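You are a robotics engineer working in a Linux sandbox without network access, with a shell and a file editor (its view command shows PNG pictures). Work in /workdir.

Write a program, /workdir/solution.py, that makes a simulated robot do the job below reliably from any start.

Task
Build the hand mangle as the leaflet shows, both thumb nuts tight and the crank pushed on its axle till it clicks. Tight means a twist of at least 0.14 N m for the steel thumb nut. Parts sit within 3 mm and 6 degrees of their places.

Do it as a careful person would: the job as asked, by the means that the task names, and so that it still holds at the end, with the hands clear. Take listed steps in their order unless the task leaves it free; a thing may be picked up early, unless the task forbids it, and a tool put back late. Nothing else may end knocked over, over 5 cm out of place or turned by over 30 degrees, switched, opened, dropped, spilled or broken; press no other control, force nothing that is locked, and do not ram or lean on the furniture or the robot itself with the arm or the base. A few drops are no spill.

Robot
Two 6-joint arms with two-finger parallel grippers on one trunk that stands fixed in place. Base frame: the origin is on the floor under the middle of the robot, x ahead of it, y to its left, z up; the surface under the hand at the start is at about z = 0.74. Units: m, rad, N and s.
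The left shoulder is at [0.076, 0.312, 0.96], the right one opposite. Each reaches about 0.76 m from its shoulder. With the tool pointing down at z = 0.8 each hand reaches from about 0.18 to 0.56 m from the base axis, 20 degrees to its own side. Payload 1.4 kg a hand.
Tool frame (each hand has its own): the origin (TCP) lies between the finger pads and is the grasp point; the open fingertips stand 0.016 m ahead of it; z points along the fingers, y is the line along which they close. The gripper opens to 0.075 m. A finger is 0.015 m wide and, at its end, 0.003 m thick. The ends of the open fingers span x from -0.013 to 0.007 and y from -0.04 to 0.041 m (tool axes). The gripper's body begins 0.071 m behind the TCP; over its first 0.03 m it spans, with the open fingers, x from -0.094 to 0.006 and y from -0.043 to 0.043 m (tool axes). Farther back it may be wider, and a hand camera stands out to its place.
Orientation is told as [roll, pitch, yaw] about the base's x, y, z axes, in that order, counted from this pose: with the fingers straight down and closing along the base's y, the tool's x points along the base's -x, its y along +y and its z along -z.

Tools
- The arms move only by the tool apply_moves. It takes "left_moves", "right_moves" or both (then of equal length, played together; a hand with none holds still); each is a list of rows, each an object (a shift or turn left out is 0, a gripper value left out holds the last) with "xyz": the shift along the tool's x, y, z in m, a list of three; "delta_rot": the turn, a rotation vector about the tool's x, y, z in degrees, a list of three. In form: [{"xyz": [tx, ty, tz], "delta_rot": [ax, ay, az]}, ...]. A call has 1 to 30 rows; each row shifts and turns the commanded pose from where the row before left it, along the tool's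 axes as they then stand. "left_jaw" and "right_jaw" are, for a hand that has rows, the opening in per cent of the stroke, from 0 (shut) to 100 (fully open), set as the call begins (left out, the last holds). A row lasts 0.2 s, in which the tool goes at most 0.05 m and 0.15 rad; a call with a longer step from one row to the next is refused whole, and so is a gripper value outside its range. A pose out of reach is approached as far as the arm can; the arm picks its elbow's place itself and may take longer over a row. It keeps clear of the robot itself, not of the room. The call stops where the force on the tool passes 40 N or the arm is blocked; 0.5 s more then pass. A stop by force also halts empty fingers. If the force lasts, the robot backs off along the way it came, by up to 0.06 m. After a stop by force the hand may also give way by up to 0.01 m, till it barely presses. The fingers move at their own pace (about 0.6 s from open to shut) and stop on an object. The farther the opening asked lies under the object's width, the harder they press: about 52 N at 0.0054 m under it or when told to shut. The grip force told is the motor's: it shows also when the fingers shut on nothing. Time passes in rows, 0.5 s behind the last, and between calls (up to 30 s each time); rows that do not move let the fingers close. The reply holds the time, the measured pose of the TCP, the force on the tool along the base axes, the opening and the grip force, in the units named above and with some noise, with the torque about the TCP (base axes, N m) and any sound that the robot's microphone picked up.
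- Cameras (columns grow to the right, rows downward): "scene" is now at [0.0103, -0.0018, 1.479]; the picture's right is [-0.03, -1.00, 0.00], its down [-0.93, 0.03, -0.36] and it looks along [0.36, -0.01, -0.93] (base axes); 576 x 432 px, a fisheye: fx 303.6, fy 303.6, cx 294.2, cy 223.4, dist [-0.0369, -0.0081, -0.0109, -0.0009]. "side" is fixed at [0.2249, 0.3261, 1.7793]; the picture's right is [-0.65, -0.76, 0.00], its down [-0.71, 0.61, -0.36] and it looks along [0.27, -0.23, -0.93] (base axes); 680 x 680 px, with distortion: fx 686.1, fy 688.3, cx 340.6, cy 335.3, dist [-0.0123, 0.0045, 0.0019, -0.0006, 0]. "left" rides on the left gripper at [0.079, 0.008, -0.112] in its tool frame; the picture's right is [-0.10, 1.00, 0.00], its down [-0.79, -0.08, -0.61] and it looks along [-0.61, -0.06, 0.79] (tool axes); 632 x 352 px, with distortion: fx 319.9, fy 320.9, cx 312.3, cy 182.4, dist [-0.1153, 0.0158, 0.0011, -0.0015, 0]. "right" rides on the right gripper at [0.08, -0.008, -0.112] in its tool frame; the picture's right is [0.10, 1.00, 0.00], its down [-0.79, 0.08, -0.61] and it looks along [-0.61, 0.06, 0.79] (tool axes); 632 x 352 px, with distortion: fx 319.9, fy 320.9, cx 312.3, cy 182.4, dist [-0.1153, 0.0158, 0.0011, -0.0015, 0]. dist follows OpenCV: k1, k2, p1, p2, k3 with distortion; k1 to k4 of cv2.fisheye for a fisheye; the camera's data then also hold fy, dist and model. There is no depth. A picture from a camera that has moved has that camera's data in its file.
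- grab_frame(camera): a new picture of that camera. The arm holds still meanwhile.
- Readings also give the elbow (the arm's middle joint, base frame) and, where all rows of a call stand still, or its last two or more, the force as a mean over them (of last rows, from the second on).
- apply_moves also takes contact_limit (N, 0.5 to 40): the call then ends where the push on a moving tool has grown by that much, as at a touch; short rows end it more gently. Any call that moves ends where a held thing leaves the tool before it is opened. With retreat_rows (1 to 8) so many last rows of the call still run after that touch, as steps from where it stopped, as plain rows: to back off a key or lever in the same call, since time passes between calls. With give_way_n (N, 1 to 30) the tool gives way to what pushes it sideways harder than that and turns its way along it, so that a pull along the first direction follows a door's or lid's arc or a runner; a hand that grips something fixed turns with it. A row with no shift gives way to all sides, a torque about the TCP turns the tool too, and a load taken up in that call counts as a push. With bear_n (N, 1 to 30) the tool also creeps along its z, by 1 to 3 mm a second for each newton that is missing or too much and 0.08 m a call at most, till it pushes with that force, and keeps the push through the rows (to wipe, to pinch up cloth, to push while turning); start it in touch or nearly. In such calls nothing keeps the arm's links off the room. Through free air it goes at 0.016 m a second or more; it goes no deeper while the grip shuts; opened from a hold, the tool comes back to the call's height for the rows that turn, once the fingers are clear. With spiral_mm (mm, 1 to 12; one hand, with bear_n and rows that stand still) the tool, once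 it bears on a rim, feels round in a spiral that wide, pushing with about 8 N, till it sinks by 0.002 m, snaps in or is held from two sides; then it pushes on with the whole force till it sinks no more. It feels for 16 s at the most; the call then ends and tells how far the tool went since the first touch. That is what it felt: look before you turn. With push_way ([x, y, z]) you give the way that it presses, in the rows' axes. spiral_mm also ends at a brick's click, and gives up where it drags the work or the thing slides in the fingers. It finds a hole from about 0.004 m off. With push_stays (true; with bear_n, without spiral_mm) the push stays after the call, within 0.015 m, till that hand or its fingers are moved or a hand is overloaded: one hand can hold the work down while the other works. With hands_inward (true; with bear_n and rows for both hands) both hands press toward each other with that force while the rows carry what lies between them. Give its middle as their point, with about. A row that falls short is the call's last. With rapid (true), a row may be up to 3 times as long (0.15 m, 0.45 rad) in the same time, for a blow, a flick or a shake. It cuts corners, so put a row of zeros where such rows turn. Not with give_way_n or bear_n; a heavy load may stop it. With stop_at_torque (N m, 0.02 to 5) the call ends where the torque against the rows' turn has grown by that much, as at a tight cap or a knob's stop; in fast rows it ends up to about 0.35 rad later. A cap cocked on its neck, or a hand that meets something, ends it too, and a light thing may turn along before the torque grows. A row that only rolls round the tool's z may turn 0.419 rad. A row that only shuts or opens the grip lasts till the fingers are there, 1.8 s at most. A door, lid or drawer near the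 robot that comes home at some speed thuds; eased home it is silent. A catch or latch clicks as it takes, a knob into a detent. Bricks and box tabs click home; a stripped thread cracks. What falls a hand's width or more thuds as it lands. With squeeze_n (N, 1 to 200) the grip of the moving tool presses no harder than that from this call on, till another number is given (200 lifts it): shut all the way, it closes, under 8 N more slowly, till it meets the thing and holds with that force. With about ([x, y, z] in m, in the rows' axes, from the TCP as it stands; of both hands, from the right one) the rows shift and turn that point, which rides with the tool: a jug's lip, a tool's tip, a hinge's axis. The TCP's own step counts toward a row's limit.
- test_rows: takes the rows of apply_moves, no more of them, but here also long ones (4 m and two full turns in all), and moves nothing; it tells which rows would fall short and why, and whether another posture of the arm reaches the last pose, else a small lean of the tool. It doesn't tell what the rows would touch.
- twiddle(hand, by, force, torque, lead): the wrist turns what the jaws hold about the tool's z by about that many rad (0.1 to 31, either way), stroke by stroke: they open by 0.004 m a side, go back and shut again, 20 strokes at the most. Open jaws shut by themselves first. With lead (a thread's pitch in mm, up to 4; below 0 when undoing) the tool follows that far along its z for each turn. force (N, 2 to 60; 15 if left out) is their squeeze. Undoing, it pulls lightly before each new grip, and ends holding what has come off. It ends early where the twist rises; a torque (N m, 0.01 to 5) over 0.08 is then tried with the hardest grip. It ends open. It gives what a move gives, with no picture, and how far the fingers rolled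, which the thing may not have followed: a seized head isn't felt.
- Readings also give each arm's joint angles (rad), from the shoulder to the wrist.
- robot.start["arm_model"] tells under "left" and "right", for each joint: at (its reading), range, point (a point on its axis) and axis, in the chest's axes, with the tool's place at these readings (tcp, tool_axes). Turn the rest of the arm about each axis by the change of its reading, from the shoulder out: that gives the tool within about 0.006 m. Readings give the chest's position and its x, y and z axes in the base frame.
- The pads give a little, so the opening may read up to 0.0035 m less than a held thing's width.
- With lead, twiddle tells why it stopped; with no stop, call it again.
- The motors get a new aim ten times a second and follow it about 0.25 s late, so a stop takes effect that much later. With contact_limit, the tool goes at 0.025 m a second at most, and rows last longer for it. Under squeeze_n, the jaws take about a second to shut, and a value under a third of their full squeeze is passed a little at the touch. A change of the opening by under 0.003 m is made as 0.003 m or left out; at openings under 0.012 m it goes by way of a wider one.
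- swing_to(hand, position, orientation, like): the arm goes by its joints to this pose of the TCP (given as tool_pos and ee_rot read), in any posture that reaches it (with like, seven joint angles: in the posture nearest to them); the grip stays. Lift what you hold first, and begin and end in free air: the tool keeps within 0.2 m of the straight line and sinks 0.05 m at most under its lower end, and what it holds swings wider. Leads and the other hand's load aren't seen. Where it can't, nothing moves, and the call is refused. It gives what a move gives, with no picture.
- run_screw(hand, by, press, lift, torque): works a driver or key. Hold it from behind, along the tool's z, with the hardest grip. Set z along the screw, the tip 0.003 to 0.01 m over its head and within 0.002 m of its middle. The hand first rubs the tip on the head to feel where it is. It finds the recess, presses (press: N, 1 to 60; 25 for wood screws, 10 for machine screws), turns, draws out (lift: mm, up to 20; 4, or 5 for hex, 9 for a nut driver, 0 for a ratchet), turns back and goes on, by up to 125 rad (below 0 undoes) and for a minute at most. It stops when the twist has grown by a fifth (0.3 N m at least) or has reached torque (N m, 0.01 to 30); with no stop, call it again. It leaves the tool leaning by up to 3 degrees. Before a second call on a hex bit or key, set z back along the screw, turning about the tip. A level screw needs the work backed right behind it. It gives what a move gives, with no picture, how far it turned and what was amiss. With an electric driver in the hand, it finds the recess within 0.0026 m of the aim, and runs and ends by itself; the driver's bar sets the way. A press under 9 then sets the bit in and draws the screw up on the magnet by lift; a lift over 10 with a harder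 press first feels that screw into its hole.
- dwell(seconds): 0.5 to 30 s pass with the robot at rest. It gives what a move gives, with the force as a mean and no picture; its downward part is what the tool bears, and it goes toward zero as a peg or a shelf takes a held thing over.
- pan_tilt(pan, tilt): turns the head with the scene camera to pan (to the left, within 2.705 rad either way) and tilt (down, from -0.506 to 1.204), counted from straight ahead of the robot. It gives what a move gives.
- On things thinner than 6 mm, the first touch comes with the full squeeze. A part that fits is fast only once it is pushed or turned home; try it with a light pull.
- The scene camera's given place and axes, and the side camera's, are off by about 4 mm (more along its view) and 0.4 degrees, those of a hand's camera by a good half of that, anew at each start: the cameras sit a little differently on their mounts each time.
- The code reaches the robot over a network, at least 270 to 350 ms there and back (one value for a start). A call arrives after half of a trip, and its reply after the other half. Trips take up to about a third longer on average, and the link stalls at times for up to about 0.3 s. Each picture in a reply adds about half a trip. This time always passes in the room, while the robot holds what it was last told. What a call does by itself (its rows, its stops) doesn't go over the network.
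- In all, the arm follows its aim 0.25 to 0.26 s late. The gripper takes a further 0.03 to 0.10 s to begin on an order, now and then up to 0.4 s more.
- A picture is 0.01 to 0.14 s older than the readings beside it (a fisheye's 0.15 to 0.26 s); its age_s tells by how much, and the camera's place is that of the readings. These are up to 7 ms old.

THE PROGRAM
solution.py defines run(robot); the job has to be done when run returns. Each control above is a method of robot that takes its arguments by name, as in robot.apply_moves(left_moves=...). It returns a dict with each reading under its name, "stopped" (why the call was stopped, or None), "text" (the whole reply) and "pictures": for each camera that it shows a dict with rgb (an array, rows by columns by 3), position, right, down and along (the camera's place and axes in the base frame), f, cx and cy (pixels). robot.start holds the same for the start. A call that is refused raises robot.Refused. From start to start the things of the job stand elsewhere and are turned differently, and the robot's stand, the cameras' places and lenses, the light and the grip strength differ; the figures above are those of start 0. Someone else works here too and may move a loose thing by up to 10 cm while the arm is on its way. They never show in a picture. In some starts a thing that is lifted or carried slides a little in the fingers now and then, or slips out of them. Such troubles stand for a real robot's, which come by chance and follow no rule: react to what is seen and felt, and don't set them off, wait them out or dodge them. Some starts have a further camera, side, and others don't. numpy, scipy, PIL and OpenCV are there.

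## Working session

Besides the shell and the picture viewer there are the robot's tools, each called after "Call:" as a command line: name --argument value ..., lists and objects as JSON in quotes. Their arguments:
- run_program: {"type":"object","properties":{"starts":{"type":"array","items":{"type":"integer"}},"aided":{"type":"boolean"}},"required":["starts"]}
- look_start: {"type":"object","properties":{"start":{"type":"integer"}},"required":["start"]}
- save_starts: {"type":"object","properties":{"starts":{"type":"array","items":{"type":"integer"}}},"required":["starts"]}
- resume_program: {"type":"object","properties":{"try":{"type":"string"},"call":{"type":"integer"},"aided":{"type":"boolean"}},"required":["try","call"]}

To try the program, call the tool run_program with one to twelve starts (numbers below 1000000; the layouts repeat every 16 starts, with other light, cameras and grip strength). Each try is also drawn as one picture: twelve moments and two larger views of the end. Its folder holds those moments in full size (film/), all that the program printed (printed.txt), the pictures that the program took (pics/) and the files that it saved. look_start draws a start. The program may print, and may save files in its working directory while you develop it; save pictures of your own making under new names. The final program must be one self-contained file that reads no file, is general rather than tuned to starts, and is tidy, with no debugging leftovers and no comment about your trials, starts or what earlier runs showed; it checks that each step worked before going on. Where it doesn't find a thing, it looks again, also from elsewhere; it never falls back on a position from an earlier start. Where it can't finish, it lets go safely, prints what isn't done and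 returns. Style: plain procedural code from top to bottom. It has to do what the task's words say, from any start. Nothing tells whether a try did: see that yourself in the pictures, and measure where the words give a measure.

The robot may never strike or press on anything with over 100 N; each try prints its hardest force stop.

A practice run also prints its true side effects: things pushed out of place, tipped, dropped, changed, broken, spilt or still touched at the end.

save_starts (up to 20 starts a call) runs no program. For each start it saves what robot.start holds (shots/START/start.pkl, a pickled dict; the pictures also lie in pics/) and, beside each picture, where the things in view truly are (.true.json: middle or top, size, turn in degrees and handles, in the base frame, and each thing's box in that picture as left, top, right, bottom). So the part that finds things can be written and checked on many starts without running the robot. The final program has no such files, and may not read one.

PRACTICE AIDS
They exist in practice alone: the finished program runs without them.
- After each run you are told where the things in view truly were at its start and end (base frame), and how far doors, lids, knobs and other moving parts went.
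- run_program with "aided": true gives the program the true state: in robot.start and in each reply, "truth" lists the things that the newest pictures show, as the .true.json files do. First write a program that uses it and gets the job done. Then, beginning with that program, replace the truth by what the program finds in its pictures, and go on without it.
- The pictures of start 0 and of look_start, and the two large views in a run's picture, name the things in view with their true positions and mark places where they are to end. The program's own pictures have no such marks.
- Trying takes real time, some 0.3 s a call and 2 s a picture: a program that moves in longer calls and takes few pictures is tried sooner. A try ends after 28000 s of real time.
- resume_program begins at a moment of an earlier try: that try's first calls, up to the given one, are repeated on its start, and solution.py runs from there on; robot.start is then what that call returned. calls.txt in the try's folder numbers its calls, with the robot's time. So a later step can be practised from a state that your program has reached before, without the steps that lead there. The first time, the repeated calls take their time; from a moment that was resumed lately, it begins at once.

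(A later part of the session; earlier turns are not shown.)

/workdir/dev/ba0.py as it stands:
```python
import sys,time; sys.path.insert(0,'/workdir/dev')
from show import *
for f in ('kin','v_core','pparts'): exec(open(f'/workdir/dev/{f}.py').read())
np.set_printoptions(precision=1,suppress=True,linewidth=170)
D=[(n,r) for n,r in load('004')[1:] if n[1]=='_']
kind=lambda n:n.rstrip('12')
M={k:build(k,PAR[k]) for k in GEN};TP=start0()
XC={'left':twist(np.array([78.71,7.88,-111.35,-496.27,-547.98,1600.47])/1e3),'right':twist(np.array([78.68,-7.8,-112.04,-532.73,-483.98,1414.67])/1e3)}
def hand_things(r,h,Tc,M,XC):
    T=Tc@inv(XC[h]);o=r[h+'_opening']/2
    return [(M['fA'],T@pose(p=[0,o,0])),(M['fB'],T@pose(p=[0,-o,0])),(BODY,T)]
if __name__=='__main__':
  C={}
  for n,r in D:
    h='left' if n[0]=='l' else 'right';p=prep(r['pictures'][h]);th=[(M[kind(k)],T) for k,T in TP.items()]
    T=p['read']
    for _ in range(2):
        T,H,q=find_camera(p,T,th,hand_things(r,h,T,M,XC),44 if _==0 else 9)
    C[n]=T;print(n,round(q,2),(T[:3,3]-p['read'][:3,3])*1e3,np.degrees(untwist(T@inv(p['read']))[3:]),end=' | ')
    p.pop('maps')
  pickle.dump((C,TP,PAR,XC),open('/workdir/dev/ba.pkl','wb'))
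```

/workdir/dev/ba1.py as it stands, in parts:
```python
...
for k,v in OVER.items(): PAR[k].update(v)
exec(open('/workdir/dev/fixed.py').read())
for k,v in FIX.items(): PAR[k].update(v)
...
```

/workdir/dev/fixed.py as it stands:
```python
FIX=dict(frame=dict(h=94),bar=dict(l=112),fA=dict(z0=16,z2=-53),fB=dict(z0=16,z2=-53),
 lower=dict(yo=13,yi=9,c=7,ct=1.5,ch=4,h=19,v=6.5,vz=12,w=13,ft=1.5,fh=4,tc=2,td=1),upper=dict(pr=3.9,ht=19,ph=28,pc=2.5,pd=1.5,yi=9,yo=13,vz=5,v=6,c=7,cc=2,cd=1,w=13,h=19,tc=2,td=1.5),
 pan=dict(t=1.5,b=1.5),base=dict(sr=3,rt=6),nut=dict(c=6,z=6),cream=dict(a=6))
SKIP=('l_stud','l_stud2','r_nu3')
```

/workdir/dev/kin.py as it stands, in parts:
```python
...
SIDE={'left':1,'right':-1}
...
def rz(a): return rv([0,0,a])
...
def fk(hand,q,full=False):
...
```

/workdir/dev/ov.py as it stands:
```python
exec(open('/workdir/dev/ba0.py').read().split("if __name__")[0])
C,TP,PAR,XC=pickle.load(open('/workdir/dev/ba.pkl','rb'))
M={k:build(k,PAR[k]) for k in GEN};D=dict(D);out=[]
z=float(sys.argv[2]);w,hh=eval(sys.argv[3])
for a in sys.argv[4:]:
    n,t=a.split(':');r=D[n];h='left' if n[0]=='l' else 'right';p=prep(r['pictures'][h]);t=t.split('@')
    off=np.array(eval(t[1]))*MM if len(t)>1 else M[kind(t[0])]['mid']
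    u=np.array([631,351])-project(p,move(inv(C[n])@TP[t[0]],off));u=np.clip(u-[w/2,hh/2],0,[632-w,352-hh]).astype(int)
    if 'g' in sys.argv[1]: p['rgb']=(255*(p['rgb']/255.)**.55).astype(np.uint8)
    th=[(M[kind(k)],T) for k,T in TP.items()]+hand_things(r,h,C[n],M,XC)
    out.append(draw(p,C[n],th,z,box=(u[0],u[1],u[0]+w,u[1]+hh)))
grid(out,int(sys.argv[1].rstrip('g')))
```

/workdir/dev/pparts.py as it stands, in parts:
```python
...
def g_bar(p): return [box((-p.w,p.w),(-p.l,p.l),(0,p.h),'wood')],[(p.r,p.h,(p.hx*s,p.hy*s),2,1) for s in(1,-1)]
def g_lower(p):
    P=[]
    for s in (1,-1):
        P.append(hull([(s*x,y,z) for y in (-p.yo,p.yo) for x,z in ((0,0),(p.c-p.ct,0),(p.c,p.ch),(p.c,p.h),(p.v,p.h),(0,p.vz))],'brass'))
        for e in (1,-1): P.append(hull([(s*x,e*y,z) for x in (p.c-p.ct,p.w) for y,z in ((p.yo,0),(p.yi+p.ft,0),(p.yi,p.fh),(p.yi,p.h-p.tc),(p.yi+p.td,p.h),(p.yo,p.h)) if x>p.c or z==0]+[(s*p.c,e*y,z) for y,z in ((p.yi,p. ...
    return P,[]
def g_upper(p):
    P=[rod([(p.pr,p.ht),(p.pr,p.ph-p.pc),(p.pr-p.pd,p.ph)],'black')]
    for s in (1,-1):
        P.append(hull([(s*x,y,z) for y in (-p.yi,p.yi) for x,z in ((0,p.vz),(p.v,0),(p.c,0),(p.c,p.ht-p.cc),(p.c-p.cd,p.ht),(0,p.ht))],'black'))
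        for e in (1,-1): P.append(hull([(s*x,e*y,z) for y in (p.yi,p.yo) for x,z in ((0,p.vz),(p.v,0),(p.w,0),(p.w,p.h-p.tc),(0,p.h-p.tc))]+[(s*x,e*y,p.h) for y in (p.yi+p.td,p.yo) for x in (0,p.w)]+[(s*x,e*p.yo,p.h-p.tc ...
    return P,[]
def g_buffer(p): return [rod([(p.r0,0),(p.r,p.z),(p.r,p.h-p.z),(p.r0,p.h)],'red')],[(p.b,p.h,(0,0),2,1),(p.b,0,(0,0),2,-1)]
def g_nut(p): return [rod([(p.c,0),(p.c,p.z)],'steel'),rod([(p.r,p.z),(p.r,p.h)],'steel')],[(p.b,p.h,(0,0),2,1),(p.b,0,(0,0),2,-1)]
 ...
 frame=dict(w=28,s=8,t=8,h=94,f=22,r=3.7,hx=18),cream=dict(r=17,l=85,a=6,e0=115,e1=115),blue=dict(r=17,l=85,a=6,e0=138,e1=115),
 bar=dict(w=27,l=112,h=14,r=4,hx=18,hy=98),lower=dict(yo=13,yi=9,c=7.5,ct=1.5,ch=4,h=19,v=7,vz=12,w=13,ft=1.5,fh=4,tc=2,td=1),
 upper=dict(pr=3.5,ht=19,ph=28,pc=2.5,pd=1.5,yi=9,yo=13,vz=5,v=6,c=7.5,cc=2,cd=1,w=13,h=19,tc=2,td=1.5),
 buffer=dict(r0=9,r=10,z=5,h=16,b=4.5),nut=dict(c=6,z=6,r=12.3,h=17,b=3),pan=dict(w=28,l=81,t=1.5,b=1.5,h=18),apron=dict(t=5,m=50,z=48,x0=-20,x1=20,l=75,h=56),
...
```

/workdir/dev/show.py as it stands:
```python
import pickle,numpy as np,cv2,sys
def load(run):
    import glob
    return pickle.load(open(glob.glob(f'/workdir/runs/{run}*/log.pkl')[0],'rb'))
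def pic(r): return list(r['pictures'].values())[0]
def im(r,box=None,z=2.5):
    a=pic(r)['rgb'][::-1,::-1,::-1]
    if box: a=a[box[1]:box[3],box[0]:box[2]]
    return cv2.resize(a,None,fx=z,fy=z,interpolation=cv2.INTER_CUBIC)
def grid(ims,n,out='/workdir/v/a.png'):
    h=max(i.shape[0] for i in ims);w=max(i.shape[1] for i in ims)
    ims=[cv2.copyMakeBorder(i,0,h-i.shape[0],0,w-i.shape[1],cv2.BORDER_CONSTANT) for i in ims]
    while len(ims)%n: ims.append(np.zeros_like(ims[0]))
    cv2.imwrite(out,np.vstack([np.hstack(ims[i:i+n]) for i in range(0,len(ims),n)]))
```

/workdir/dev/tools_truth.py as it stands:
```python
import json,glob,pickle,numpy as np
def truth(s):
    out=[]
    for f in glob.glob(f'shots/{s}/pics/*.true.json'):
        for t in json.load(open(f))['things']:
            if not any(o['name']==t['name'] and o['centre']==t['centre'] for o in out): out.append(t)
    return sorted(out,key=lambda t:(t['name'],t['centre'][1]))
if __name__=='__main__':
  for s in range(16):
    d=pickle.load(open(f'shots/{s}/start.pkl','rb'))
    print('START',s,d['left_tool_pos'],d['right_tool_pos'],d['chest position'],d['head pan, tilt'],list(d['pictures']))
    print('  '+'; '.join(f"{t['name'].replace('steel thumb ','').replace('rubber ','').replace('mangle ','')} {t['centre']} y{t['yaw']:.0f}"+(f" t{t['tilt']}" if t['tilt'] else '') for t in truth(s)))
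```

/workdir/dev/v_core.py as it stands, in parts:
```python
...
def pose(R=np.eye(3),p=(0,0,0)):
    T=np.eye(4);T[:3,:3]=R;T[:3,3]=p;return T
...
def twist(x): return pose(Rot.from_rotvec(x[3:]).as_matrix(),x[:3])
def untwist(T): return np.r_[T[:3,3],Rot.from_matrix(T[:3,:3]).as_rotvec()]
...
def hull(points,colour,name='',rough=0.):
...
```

View /workdir/v/a.png

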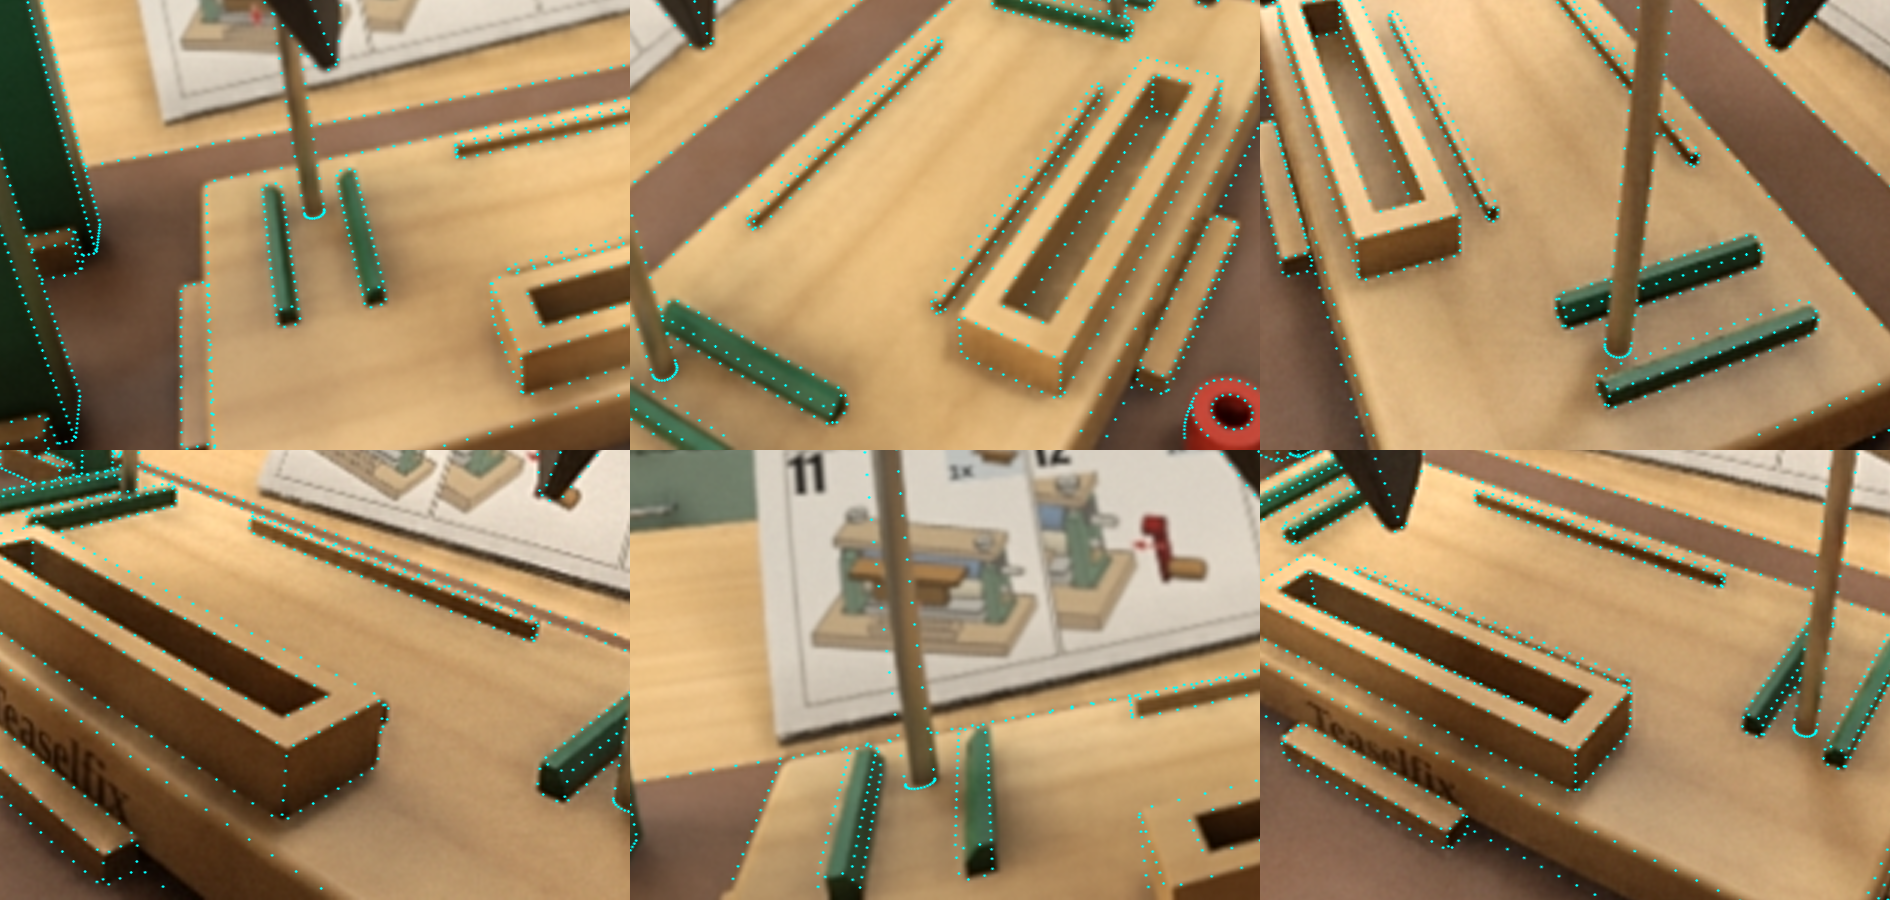

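```bash
cd /workdir; python dev/ov.py 4g 5 "(96,96)" l_lb1:lower2 l_lb2:lower2 l_lb3:lower2 l_ub2:lower2 l_ub1:upper1 l_ub2:upper1 l_ub3:upper2 l_ub4:upper2 l_ub4:lower1 l_ub1:upper2 l_ro1:upper1 l_ro2:upper2; python - <<'E'
import sys; sys.path.insert(0,'dev')
from tools_truth import truth
S={}
for s in range(16):
    for t in truth(s): S.setdefault(t['name'],set()).add(tuple(t['size']))
for k,v in S.items(): print(k,sorted(v)[:4],len(v))
print(truth(0)[2])
E
```

```text
drip pan [(0.162, 0.056, 0.018)] 1
feed apron [(0.15, 0.04, 0.056)] 1
lower bearing [(0.026, 0.026, 0.019)] 1
lower roller [(0.034, 0.034, 0.23)] 1
mangle crank [(0.084, 0.024, 0.06)] 1
pressure bar [(0.224, 0.054, 0.014)] 1
rubber buffer [(0.02, 0.02, 0.016)] 1
side frame [(0.016, 0.056, 0.094)] 1
steel thumb nut [(0.025, 0.025, 0.017)] 1
upper bearing [(0.026, 0.026, 0.028)] 1
upper roller [(0.034, 0.034, 0.253)] 1
{'name': 'lower bearing', 'centre': [0.348, 0.11, 0.76], 'size': [0.026, 0.026, 0.019], 'yaw': -114.0, 'tilt': 0, 'foot_top_z': [0.751, 0.77], 'box': [386, 418, 409, 442]}
```

View /workdir/v/a.png

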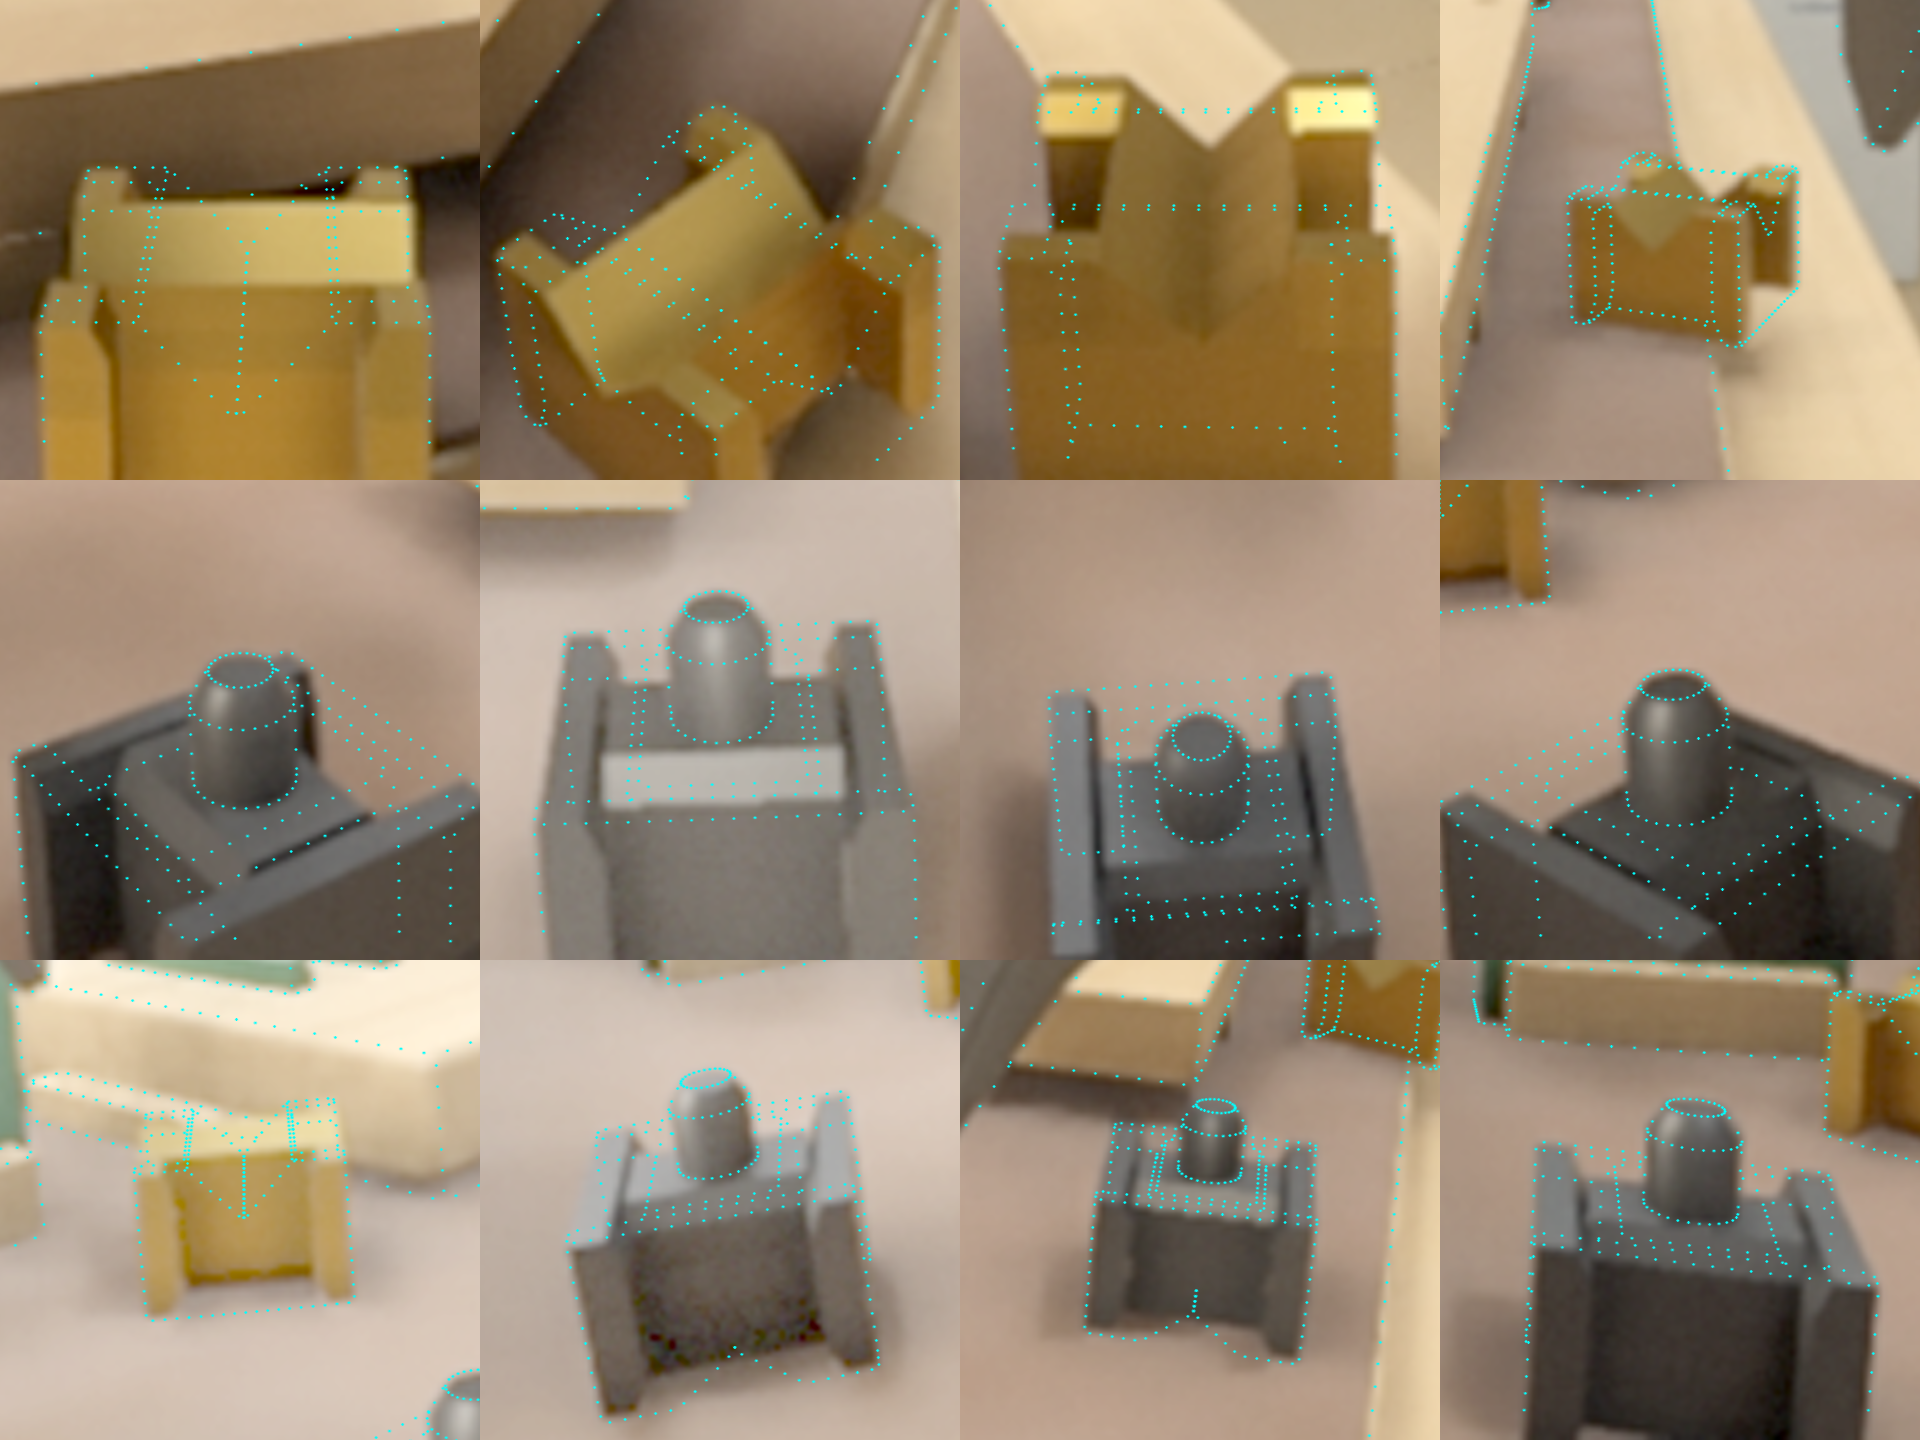

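```bash
cd /workdir; python - <<'E'
import pickle,numpy as np,sys
sys.path.insert(0,'dev')
from kin import *
C,TP,PAR,XC=pickle.load(open('dev/ba.pkl','rb'))
for k in ('lower1','lower2','upper1','upper2'): TP[k][:3,:3]=TP[k][:3,:3]@rz(np.pi/2)
pickle.dump((C,TP,PAR,XC),open('dev/ba.pkl','wb'))
s=open('dev/pparts.py').read()
a=s.index('def g_lower');b=s.index('def g_buffer')
s=s[:a]+'''def g_lower(p):
    P=[]
    for s in (1,-1):
        P.append(hull([(s*x,y,z) for y in (-p.yo,p.yo) for x,z in ((0,0),(p.c-p.ct,0),(p.c,p.ch),(p.c,p.h),(0,p.vz))],'brass'))
        for e in (1,-1): P.append(hull([(s*x,e*y,z) for x in (p.c-p.ct,p.w) for y,z in ((p.yo,0),(p.yi+p.ft,0),(p.yi,p.fh),(p.yi,p.hf-p.tc),(p.yi+p.td,p.hf),(p.yo,p.hf)) if x>p.c or z==0]+[(s*p.c,e*y,z) for y,z in ((p.yi,p.fh),(p.yo,p.fh),(p.yi,p.hf-p.tc),(p.yi+p.td,p.hf),(p.yo,p.hf))],'brass'))
    return P,[]
def g_upper(p):
    P=[rod([(p.pr,p.ht),(p.pr,p.ph-p.pc),(p.pr-p.pd,p.ph)],'black')]
    P.append(hull([(s*x,y,z) for s in (1,-1) for y in (-p.yi,p.yi) for x,z in ((p.c-p.ct,0),(p.c,p.ch),(p.c,p.ht-p.cc),(p.c-p.cd,p.ht))],'black'))
    for e in (1,-1): P.append(hull([(x,e*y,z) for x in (-p.w,p.w) for y,z in ((p.yo,0),(p.yi+p.ft,0),(p.yi,p.fh),(p.yi,p.h-p.tc),(p.yi+p.td,p.h),(p.yo,p.h))],'black'))
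    return P,[]
'''+s[b:]
s=s.replace("lower=dict(yo=13,yi=9,c=7.5,ct=1.5,ch=4,h=19,v=7,vz=12,","lower=dict(yo=13,yi=9,c=7.5,ct=1.5,ch=4,h=19,hf=19,vz=12,").replace("yi=9,yo=13,vz=5,v=6,c=7.5","yi=9,yo=13,ct=1.5,ch=3,ft=1.5,fh=3,c=7.5")
open('dev/pparts.py','w').write(s)
open('dev/fixed.py','w').write('''FIX=dict(frame=dict(h=94),bar=dict(l=112),fA=dict(z0=16,z2=-53),fB=dict(z0=16,z2=-53),
 lower=dict(ct=1.2,ch=3,ft=1.5,fh=3),upper=dict(ct=1.2,ch=3,ft=1.5,fh=3),
 pan=dict(t=1.5,b=1.5),base=dict(sr=3,rt=6),nut=dict(c=6,z=6),cream=dict(a=6))
SKIP=('l_stud','l_stud2','r_nu3')
''')
E
python dev/ba1.py "[2.5,2,2,1.5,1.5,1.5]" "dict(lower=dict(c=6.7,yi=8.5,hf=18,tc=3,td=1.5,vz=12),upper=dict(c=6.7,yi=8.5,h=19,tc=3,td=1.5,cc=2,cd=2))" | grep -E "^(lower|upper|1.5)"; python dev/ov.py 4g 5 "(96,96)" l_lb1:lower2 l_lb2:lower2 l_lb3:lower2 l_ub2:lower2 l_ub1:upper1 l_ub2:upper1 l_ub3:upper2 l_ub4:upper2 l_ub4:lower1 l_ub1:upper2 l_ro1:upper1 l_ro2:upper2
```

```text
1.5 0.671 {'left': np.float64(-0.10690394288332875), 'right': np.float64(-0.02753431960302797)}
1.5 0.67 {'left': np.float64(-0.10650166711179014), 'right': np.float64(-0.025694584918001976)}
1.5 0.67 {'left': np.float64(-0.10524046961841443), 'right': np.float64(-0.024357998324607454)}
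lower yo=13.1 yi=8.5 c=6.6 ct=1.2 ch=3.0 h=18.7 hf=18.7 vz=12.1 w=13.0 ft=1.5 fh=3.0 tc=2.6 td=1.2
upper pr=4.0 ht=18.7 ph=27.7 pc=2.0 pd=1.5 yi=8.5 yo=13.0 ct=1.2 ch=3.0 ft=1.5 fh=3.0 c=6.6 cc=3.1 cd=1.3 w=13.1 h=18.7 tc=3.0 td=1.3
```

View /workdir/v/a.png

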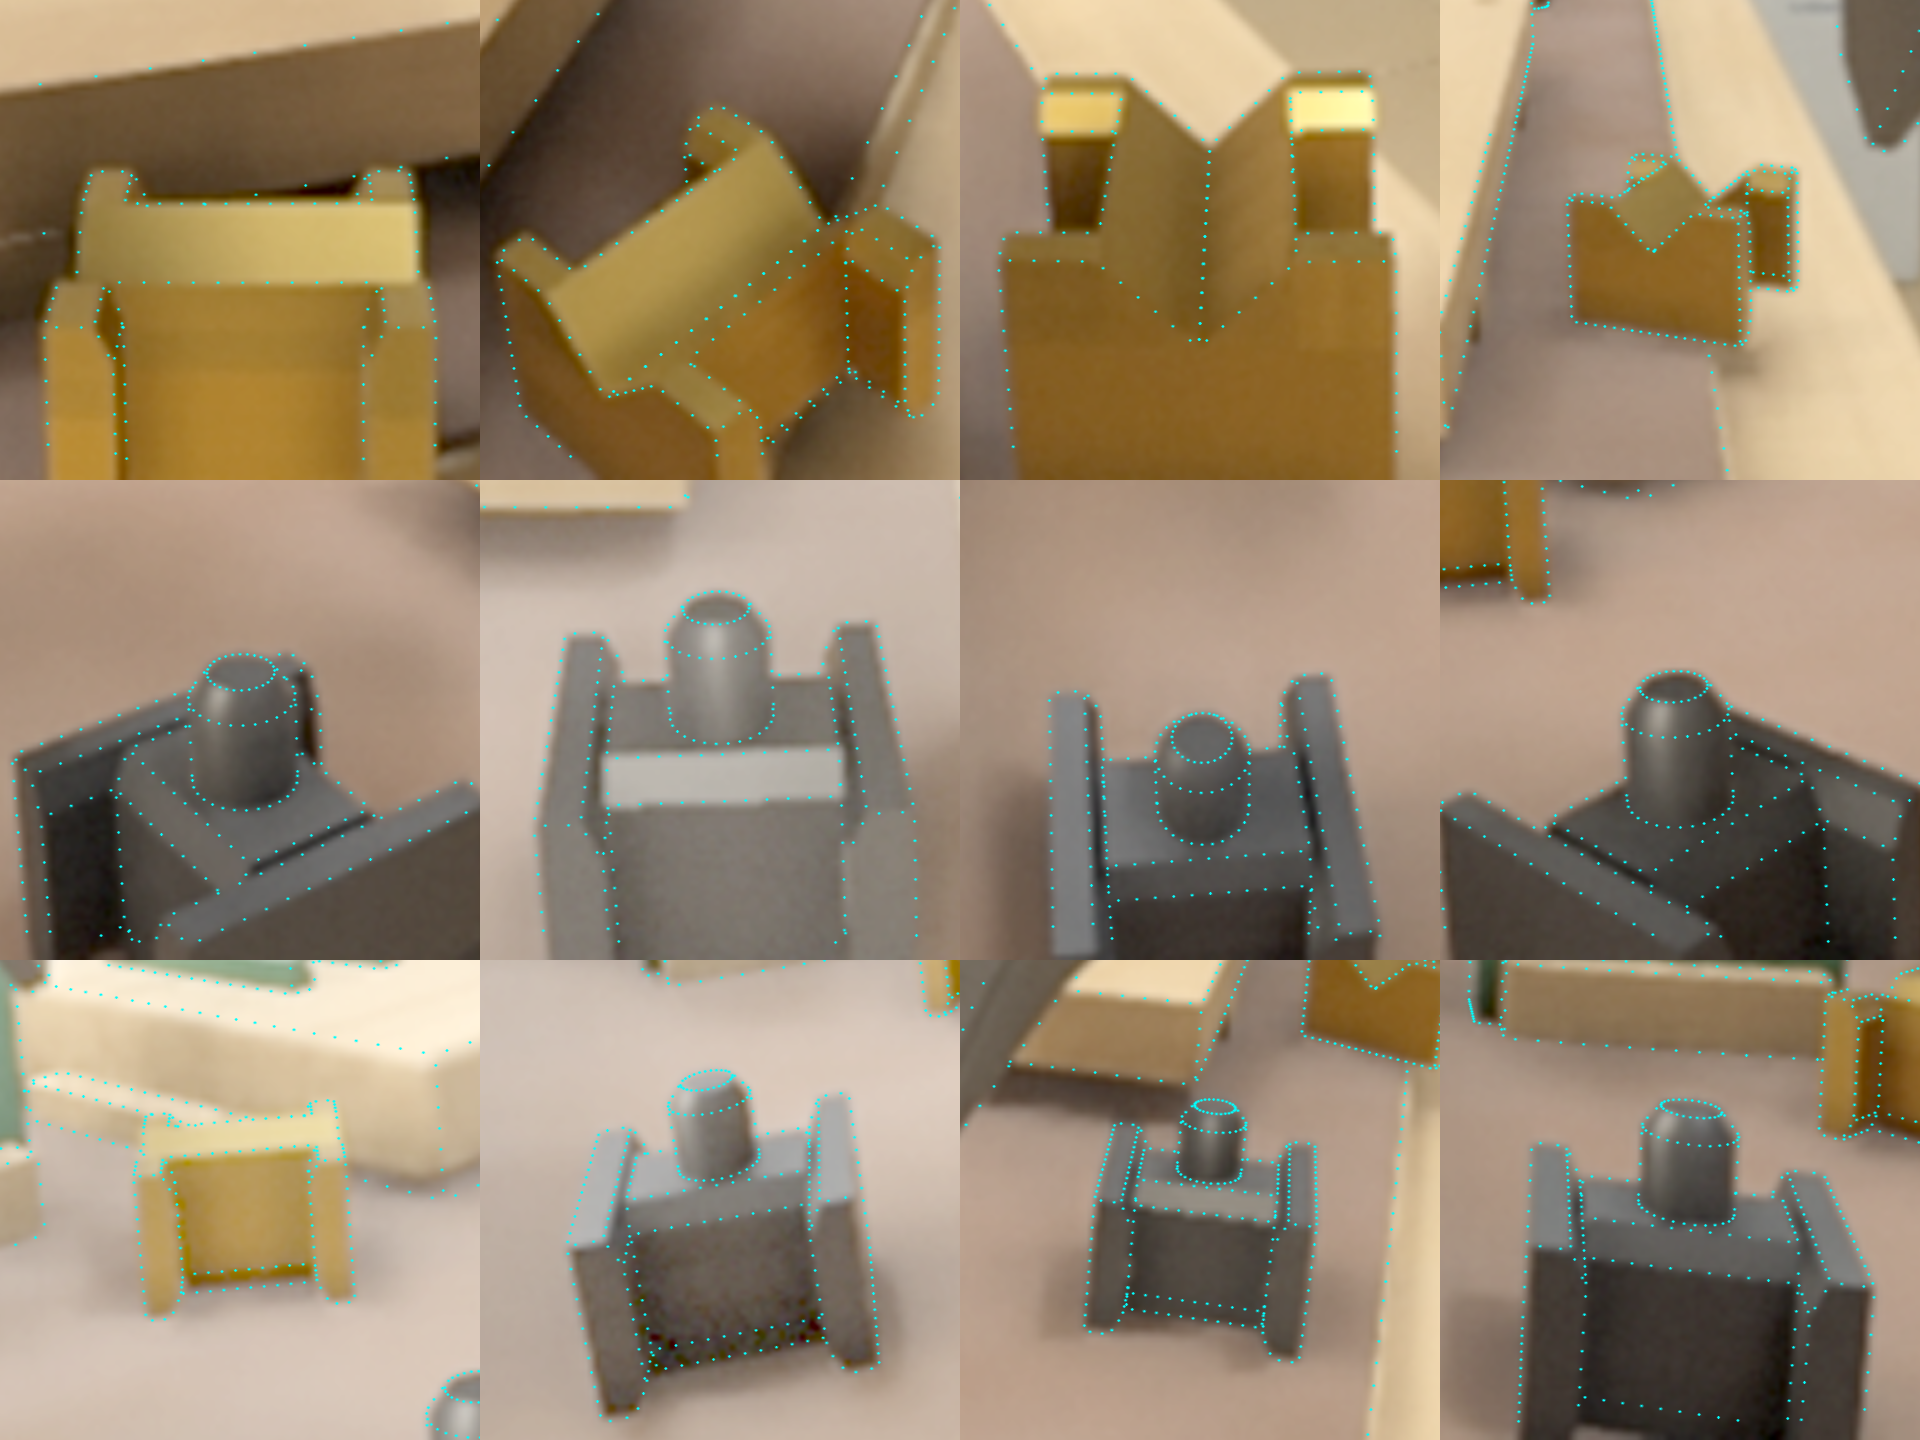

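```bash
cd /workdir
cat > dev/arm1.py <<'E'
exec(open('/workdir/dev/ba0.py').read().split("if __name__")[0])
from scipy.optimize import least_squares
C,TP,PAR,XC=pickle.load(open('/workdir/dev/ba.pkl','rb'))
def q6(r,h): return np.delete(r[h+'_joint angles'],2)
def FK(h,q): p,R=fk(h,q);return pose(R,p)
def jac(h,q):
    T=FK(h,q);J=[]
    for i in range(6):
        U=FK(h,q+np.eye(6)[i]*1e-5);J.append(np.r_[U[:3,3]-T[:3,3],Rot.from_matrix(U[:3,:3]@T[:3,:3].T).as_rotvec()]/1e-5)
    return np.array(J).T
def grav(h,q):
    def V(q):
        p,R,P=fk(h,q,True)
        return 9.81*(1.3*(P[1]+P[2])[2]/2+0.9*(P[2]+P[3])[2]/2+0.45*P[3][2]+0.4*P[4][2]+0.75*(p+R@[-.04,0,-.1])[2])
    return np.array([(V(q+np.eye(6)[i]*1e-5)-V(q))/1e-5 for i in range(6)])
if __name__=='__main__':
 for h in SIDE:
    d=[(n,r) for n,r in D if n[0]==h[0] and n not in('l_stud','l_stud2','r_nu3') and 'jaw' not in n and 'home' not in n]
    Q=np.array([q6(r,h) for n,r in d]);G=np.array([grav(h,q) for q in Q]);L=np.array([r['cmd'][h]-q6(r,h) for n,r in d])
    tau=np.array([jac(h,q6(r,h)).T@np.r_[r[h+'_contact_force'],r[h+'_torque']] for n,r in d])
    print(h,'K',[np.round(np.polyfit(L[:,i],tau[:,i],1),2).tolist()+[round(np.corrcoef(L[:,i],tau[:,i])[0,1],2)] for i in range(6)])
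    print('G range',G.min(0),G.max(0));print('lag mean',L.mean(0)*1e3,'sd',L.std(0)*1e3)
    for use in (['o'],['o','x'],['o','x','f'],['o','x','f','b'],['o','x','f','b','l'],['o','x','f','b','l','s']):
        def res(x,show=False):
            x=x.reshape(6,6)*np.array([k in use for k in 'oxfbls'])[:,None];out=[]
            for (n,r),q,g,l in zip(d,Q,G,L):
                T=twist(x[3]*[1,1,1,1,1,0])@FK(h,q+x[0]+x[2]*g+x[4]*np.tanh(l/.003)+x[5]*np.tanh(g/.05))@XC[h]@twist(x[1])
                out.append(untwist(inv(T)@C[n]))
            out=np.array(out)
            return out if show else np.r_[(out/([.001]*3+[.003]*3)).ravel(),(x/np.array([.05,.005,.02,.01,.01,.02])[:,None]).ravel()]
        s=least_squares(res,np.zeros(36));o=res(s.x,True)
        print(use,'rms',np.sqrt((o**2).mean(0))*1e3,' '.join(f'{k}{v*1e3}' for k,v in zip('oxfbls',s.x.reshape(6,6)) if k in use))
E
python dev/arm1.py
```

```text
left K [[-21.37, -0.11, np.float64(-0.39)], [-1.94, -0.26, np.float64(-0.08)], [-0.4, -0.26, np.float64(-0.01)], [-2.67, -0.14, np.float64(-0.12)], [0.94, 0.02, np.float64(0.12)], [-2.1, 0.0, np.float64(-0.38)]]
G range [  0.  -11.4  -5.5  -1.   -0.3  -0. ] [ 0.  -5.5 -3.6 -0.   0.2  0. ]
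lag mean [ -1.3  11.8   8.3 -12.4  -3.3  -1. ] sd [ 3.8  8.9  7.9  6.9 11.8  8.1]
['o'] rms [3.  2.1 1.9 6.8 4.5 7. ] o[ 15.5 -50.8  69.4 -76.1  34.   20.4]
['o', 'x'] rms [2.4 2.  1.7 4.1 2.4 4.6] o[ 12.  -39.4  52.6 -63.6  26.   15. ] x[-3.2 -0.3 -1.6 -3.9  8.6  7. ]
['o', 'x', 'f'] rms [2.2 1.2 1.7 4.5 2.4 4.7] o[ 12.4 -53.9  41.4 -63.2  27.4  15.6] x[-3.2 -0.9 -0.9 -7.4  7.6  6.2] f[ -0.   -1.3  -2.5  -8.3 -13.2  -4.9]
['o', 'x', 'f', 'b'] rms [0.6 0.4 0.6 2.3 1.8 1.7] o[  5.4   8.8   6.4 -57.8  22.1  12.6] x[-0.6  1.1 -0.3 -4.4  4.1  3.1] f[  0.   -0.4  -0.7  -5.6 -14.7   0.9] b[  7.1  -0.   -0.7   1.4 -20.4   0. ]
['o', 'x', 'f', 'b', 'l'] rms [0.6 0.3 0.5 2.  1.4 1.5] o[  5.2  10.7   5.8 -54.   22.2  12.4] x[-0.6  1.6 -0.7 -5.2  4.9  3.8] f[  0.   -0.4  -0.7  -5.7 -11.4   1.9] b[  7.3  -0.5  -1.1   0.8 -20.5   0. ] l[-1.8 -0.4 -0.3  3.1 -1.8 -0.6]
['o', 'x', 'f', 'b', 'l', 's'] rms [0.6 0.3 0.5 1.9 1.3 1.4] o[  5.   10.5   4.  -54.   22.   12.1] x[-0.6  1.8 -0.9 -5.2  4.7  3.6] f[-0.  -0.3 -0.8 -6.  -6.   0.4] b[  7.6  -0.6  -1.3   0.7 -20.9  -0. ] l[-2.1 -0.5 -0.4  2.8 -1.2 -0.7] s[ 0.  -1.7 -0.6  0.6 -2.   7.6]
right K [[16.08, 0.1, np.float64(0.3)], [-2.98, -0.34, np.float64(-0.17)], [22.85, -0.72, np.float64(0.41)], [-19.42, -0.52, np.float64(-0.36)], [-2.43, -0.02, np.float64(-0.35)], [0.66, -0.0, np.float64(0.11)]]
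G range [ -0.  -12.3  -5.6  -1.   -0.2  -0. ] [ 0.  -6.2 -3.8 -0.1  0.2  0. ]
lag mean [ -1.1   4.2  10.6 -11.4   1.2  -0.2] sd [ 3.8 17.5  7.1  6.1 12.1  9.9]
['o'] rms [2.  1.2 1.9 3.1 3.3 3.2] o[  0.9  22.  -32.2  41.1   2.7 -76.7]
['o', 'x'] rms [2.  1.1 1.4 2.6 2.9 2.9] o[  1.9  22.8 -25.1  32.7   6.  -74.7] x[-0.9  2.4 -0.2  0.8  3.3  1.7]
['o', 'x', 'f'] rms [2.  1.  1.3 2.6 2.6 2.9] o[  2.   23.4 -20.8  34.7   6.4 -74.6] x[-0.9  2.   0.2 -1.3  3.3  1.8] f[ -0.    0.    1.3  -3.  -13.    2.6]
['o', 'x', 'f', 'b'] rms [0.8 0.4 0.7 1.9 2.2 1.6] o[  3.4  -7.   14.1  28.2   4.2 -72.3] x[-0.2 -0.1  0.3 -2.8  2.8  1.3] f[ -0.   -1.    0.6  -4.5 -23.9  -1.5] b[ 18.7   3.8  -1.6   1.8 -11.1   0. ]
['o', 'x', 'f', 'b', 'l'] rms [0.5 0.3 0.5 1.8 1.8 1. ] o[  3.6  -0.9   8.6  29.    4.2 -71.6] x[-0.4  0.8 -0.3 -3.5  2.3  0.9] f[  0.   -0.6   0.3  -4.8 -18.7   0.1] b[ 17.3   3.   -2.5   1.4 -10.    0. ] l[-2.4 -1.2 -0.3 -1.  -1.7 -0.6]
['o', 'x', 'f', 'b', 'l', 's'] rms [0.5 0.3 0.5 1.8 1.7 1.1] o[  3.3  -0.5   7.   28.1   4.3 -71.9] x[-0.4  0.8 -0.2 -3.7  2.4  1. ] f[  0.   -0.6   0.2  -4.9 -13.1   0. ] b[ 17.4   3.3  -2.5   1.6 -10.2  -0. ] l[-2.4 -1.2 -0.1 -0.8 -1.3 -0.5] s[-0.   0.1 -1.1 -1.1 -1.6  0.1]
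```

```bash
cd /workdir; cat dev/e2.py | head -70; cat > dev/arm2.py <<'E'
exec(open('/workdir/dev/arm1.py').read().split("if __name__=='__main__':\n for h")[0])
np.set_printoptions(precision=2)
for n,r in D[:26]:
    h='left'
    print(n,np.round((r['cmd'][h]-q6(r,h))*1e3),r[h+'_contact_force'],r[h+'_torque'],jac(h,q6(r,h)).T@np.r_[r[h+'_contact_force'],r[h+'_torque']])
print(D[0][1]['text'])
E
python dev/arm2.py
```

```text
import time
def run(robot):
    keep('start',robot.start)
    print([a for a in dir(robot) if not a.startswith('_')])
    t0=time.time()
    h='left'
    def rep(n,r):
        print(n,'t',round(time.time()-t0,1),r['time'],r[h+'_tool_pos'],r[h+'_ee_rot'],np.delete(r[h+'_joint angles'],2),r[h+'_contact_force'],r[h+'_torque'],r[h+'_opening'],r['stopped'],list(r['pictures']))
        keep(n,r)
    R=ry(-0.7)@R_DOWN
    r=swing(robot,h,[0.55,0.3,0.93],R); rep('swing',r)
    r=robot.dwell(seconds=2); rep('dwell',r)
    r=robot.dwell(seconds=5); rep('dwell',r)
    def mv(d,n=1,**k):
        return robot.apply_moves(left_moves=[{'xyz':[float(x)/n for x in R.T@d]}]*n,**k)
    for i in range(2): r=mv([0,0,0]); rep('zero',r)
    print(r['text'])
    for ax in (1,2):
        for sg,n in ((1,5),(-1,8)):
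            for i in range(n):
                d=np.zeros(3);d[ax]=sg*0.002
                rep(f'{ax}{sg:+d}',mv(d))
    for j in (50,20,0,100):
        rep(f'jaw{j}',mv([0,0,0],1,left_jaw=j))
    print(robot.test_rows(left_moves=[{'xyz':[0,0,0.3]}])['text'])
l_b1 [ -1.  19.  11. -17.  10.   6.] [0.7, 0.5, 0.7] [0.01, 0.04, -0.04] [-0.29 -0.3  -0.32 -0.12  0.09 -0.06]
l_b2 [ -5.  18. -10.  -1. -13.  -9.] [0.9, -0.4, 0.9] [0.02, 0.01, 0.04] [ 0.02 -0.47 -0.5  -0.26 -0.01  0.01]
l_b3 [ 5. -7.  8. -7. 12. 12.] [2.2, -0.5, 0.3] [-0.02, 0.04, -0.02] [-0.2  -0.23 -0.68 -0.51  0.04  0.03]
l_b4 [ -4.  22.   4.  -7. -14. -12.] [0.5, 0.8, -0.1] [0.06, 0.01, 0.04] [-0.48  0.04 -0.05 -0.07  0.21 -0.01]
l_b5 [  2.   9.  12. -11.  15.  -5.] [0.9, -0.1, 0.7] [0.01, 0.02, 0.03] [-0.15 -0.36 -0.37 -0.18  0.09 -0.01]
l_b6 [ -6.  15.  17. -28.  -9.  10.] [0.1, -0.5, 1.5] [0.07, 0.05, 0.02] [ 0.18 -0.68 -0.55 -0.2  -0.03  0.01]
l_b7 [-2. 22. -2. -4.  8. -8.] [1.0, -0.5, 0.7] [-0.02, -0.02, -0.01] [ 0.13 -0.3  -0.44 -0.27 -0.06 -0.01]
l_b8 [  6. -12.  20. -17.  -9.  -7.] [1.4, 1.0, 0.8] [0.01, 0.04, 0.03] [-0.51 -0.31 -0.48 -0.24  0.23 -0.03]
l_stud [ -4.  15.  18. -22.  -8.  12.] [0.0, -0.4, 1.1] [0.04, 0.06, -0.01] [ 0.24 -0.57 -0.42 -0.15 -0.08  0.01]
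l_stud2 [ 5. 27. -6. -8.  9. 13.] [0.3, -0.7, 0.7] [-0.01, 0.02, -0.01] [ 0.38 -0.41 -0.34 -0.17 -0.12  0.03]
l_ub1 [ -1.  15.   4. -15.  -8.  -3.] [-0.4, 0.0, 1.0] [-0.03, 0.05, 0.05] [-0.02 -0.22 -0.06  0.01 -0.04  0.08]
l_ub2 [ -3.  15.  11. -21. -19.  -5.] [0.5, 0.3, 1.8] [0.02, 0.04, 0.03] [-0.17 -0.57 -0.51 -0.1  -0.08  0.03]
l_ub3 [  1.  13.  16. -18.   8.  10.] [0.6, 0.9, 0.0] [-0.01, 0.06, -0.06] [-0.33 -0.02 -0.15 -0.08  0.12 -0.09]
l_ub4 [ -7.  14.   8.  -7. -12.  -8.] [-0.3, 0.3, 1.0] [0.04, 0.03, 0.02] [-0.13 -0.31 -0.14 -0.01  0.02  0.01]
l_lb1 [ -1.  14.   2. -13.  10.   5.] [0.1, -0.2, 1.0] [0.01, 0.02, -0.07] [ 0.11 -0.36 -0.34 -0.16 -0.07 -0.04]
l_lb2 [ -2.  13.   4.  -5. -13. -10.] [-0.9, 0.1, 1.4] [0.03, 0.02, 0.06] [ 0.1  -0.33  0.    0.13 -0.07  0.09]
l_lb3 [ -5.   0.  22. -17. -17.  -7.] [-0.3, -0.5, 0.5] [0.05, 0.04, 0.0] [ 0.21 -0.09 -0.01  0.07 -0.1   0.05]
l_bu1 [ -5.  16.   8. -12.  10.  11.] [0.1, 0.1, 1.5] [0.02, 0.06, -0.01] [-0.06 -0.65 -0.44 -0.12 -0.02  0.01]
l_ro1 [ -1.   7.  18. -18. -17.  -4.] [0.3, 0.1, 0.1] [0.04, 0.02, 0.0] [-0.03 -0.07 -0.14 -0.07  0.05 -0.02]
l_ro2 [  6.   9.   4. -15.   9.  10.] [-1.2, -0.1, 0.9] [-0.03, 0.06, -0.05] [ 0.02 -0.07  0.29  0.15 -0.02 -0.04]
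l_ro3 [ -1.  21.   0.  -3. -13.  -4.] [0.3, -0.3, 0.0] [0.02, 0.01, 0.05] [ 0.12 -0.01 -0.05 -0.05 -0.04  0.04]
l_home [ 1. 17. 10. -6.  7. 16.] [0.1, 0.0, 0.0] [0.0, -0.02, -0.01] [ 0.03 -0.02 -0.04 -0.04 -0.02 -0.01]
l_jaw60 [ 2. 17.  6. -2.  7. 16.] [-0.4, 0.3, 0.8] [-0.04, 0.01, -0.07] [-0.1  -0.22 -0.07  0.11  0.07 -0.09]
l_jaw30 [ 2. 15.  5. -1.  7. 16.] [1.5, 0.8, 1.4] [-0.04, 0.05, -0.01] [ 0.08 -0.55 -0.74 -0.28  0.01 -0.04]
l_jaw0 [ 2. 14.  6. -1.  6. 16.] [-0.2, -0.1, 0.9] [-0.04, 0.0, 0.03] [-0.04 -0.26 -0.09  0.11 -0.01  0.03]
l_jaw100 [ 2. 14.  5. -1.  6. 16.] [0.2, 0.9, 0.2] [-0.02, 0.02, 0.0] [-0.22 -0.09 -0.21 -0.12  0.11 -0.04]
time: 7.5
left_tool_pos: [0.4919, 0.1304, 0.8961]
left_ee_rot: [-0.059, -0.47, -0.245]
left_contact_force: [0.7, 0.5, 0.7]
left_mean force: [-0.01, -0.07, 0.95]
left_torque: [0.01, 0.04, -0.04]
left_opening: 0.075
left_gripper_force: 0.1
left_joint angles: [0.363, 0.51, 0.0, 1.545, 0.614, 1.566, 0.106]
left_elbow: [0.199, 0.2472, 1.1911]
right_tool_pos: [0.3001, -0.351, 1.0018]
right_ee_rot: [-0.005, -0.192, -0.011]
right_contact_force: [0.6, -0.4, 1.0]
right_mean force: [0.69, -0.19, 1.17]
right_torque: [-0.02, 0.04, -0.07]
right_opening: 0.075
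right_gripper_force: 0.0
right_joint angles: [-0.197, -0.108, 0.0, 1.827, 1.234, 1.541, -0.185]
right_elbow: [0.0519, -0.2982, 1.2221]
left joints allow a turn about the tool's z of: [2.269, -1.92]
chest position: [-0.0001, 0.0002, 0.9599]
chest axes: [[1.0, 0.0, 0.0], [0.0, 1.0, 0.0], [0.0, 0.0, 1.0]]
head pan, tilt: [-0.031, 1.201]
```

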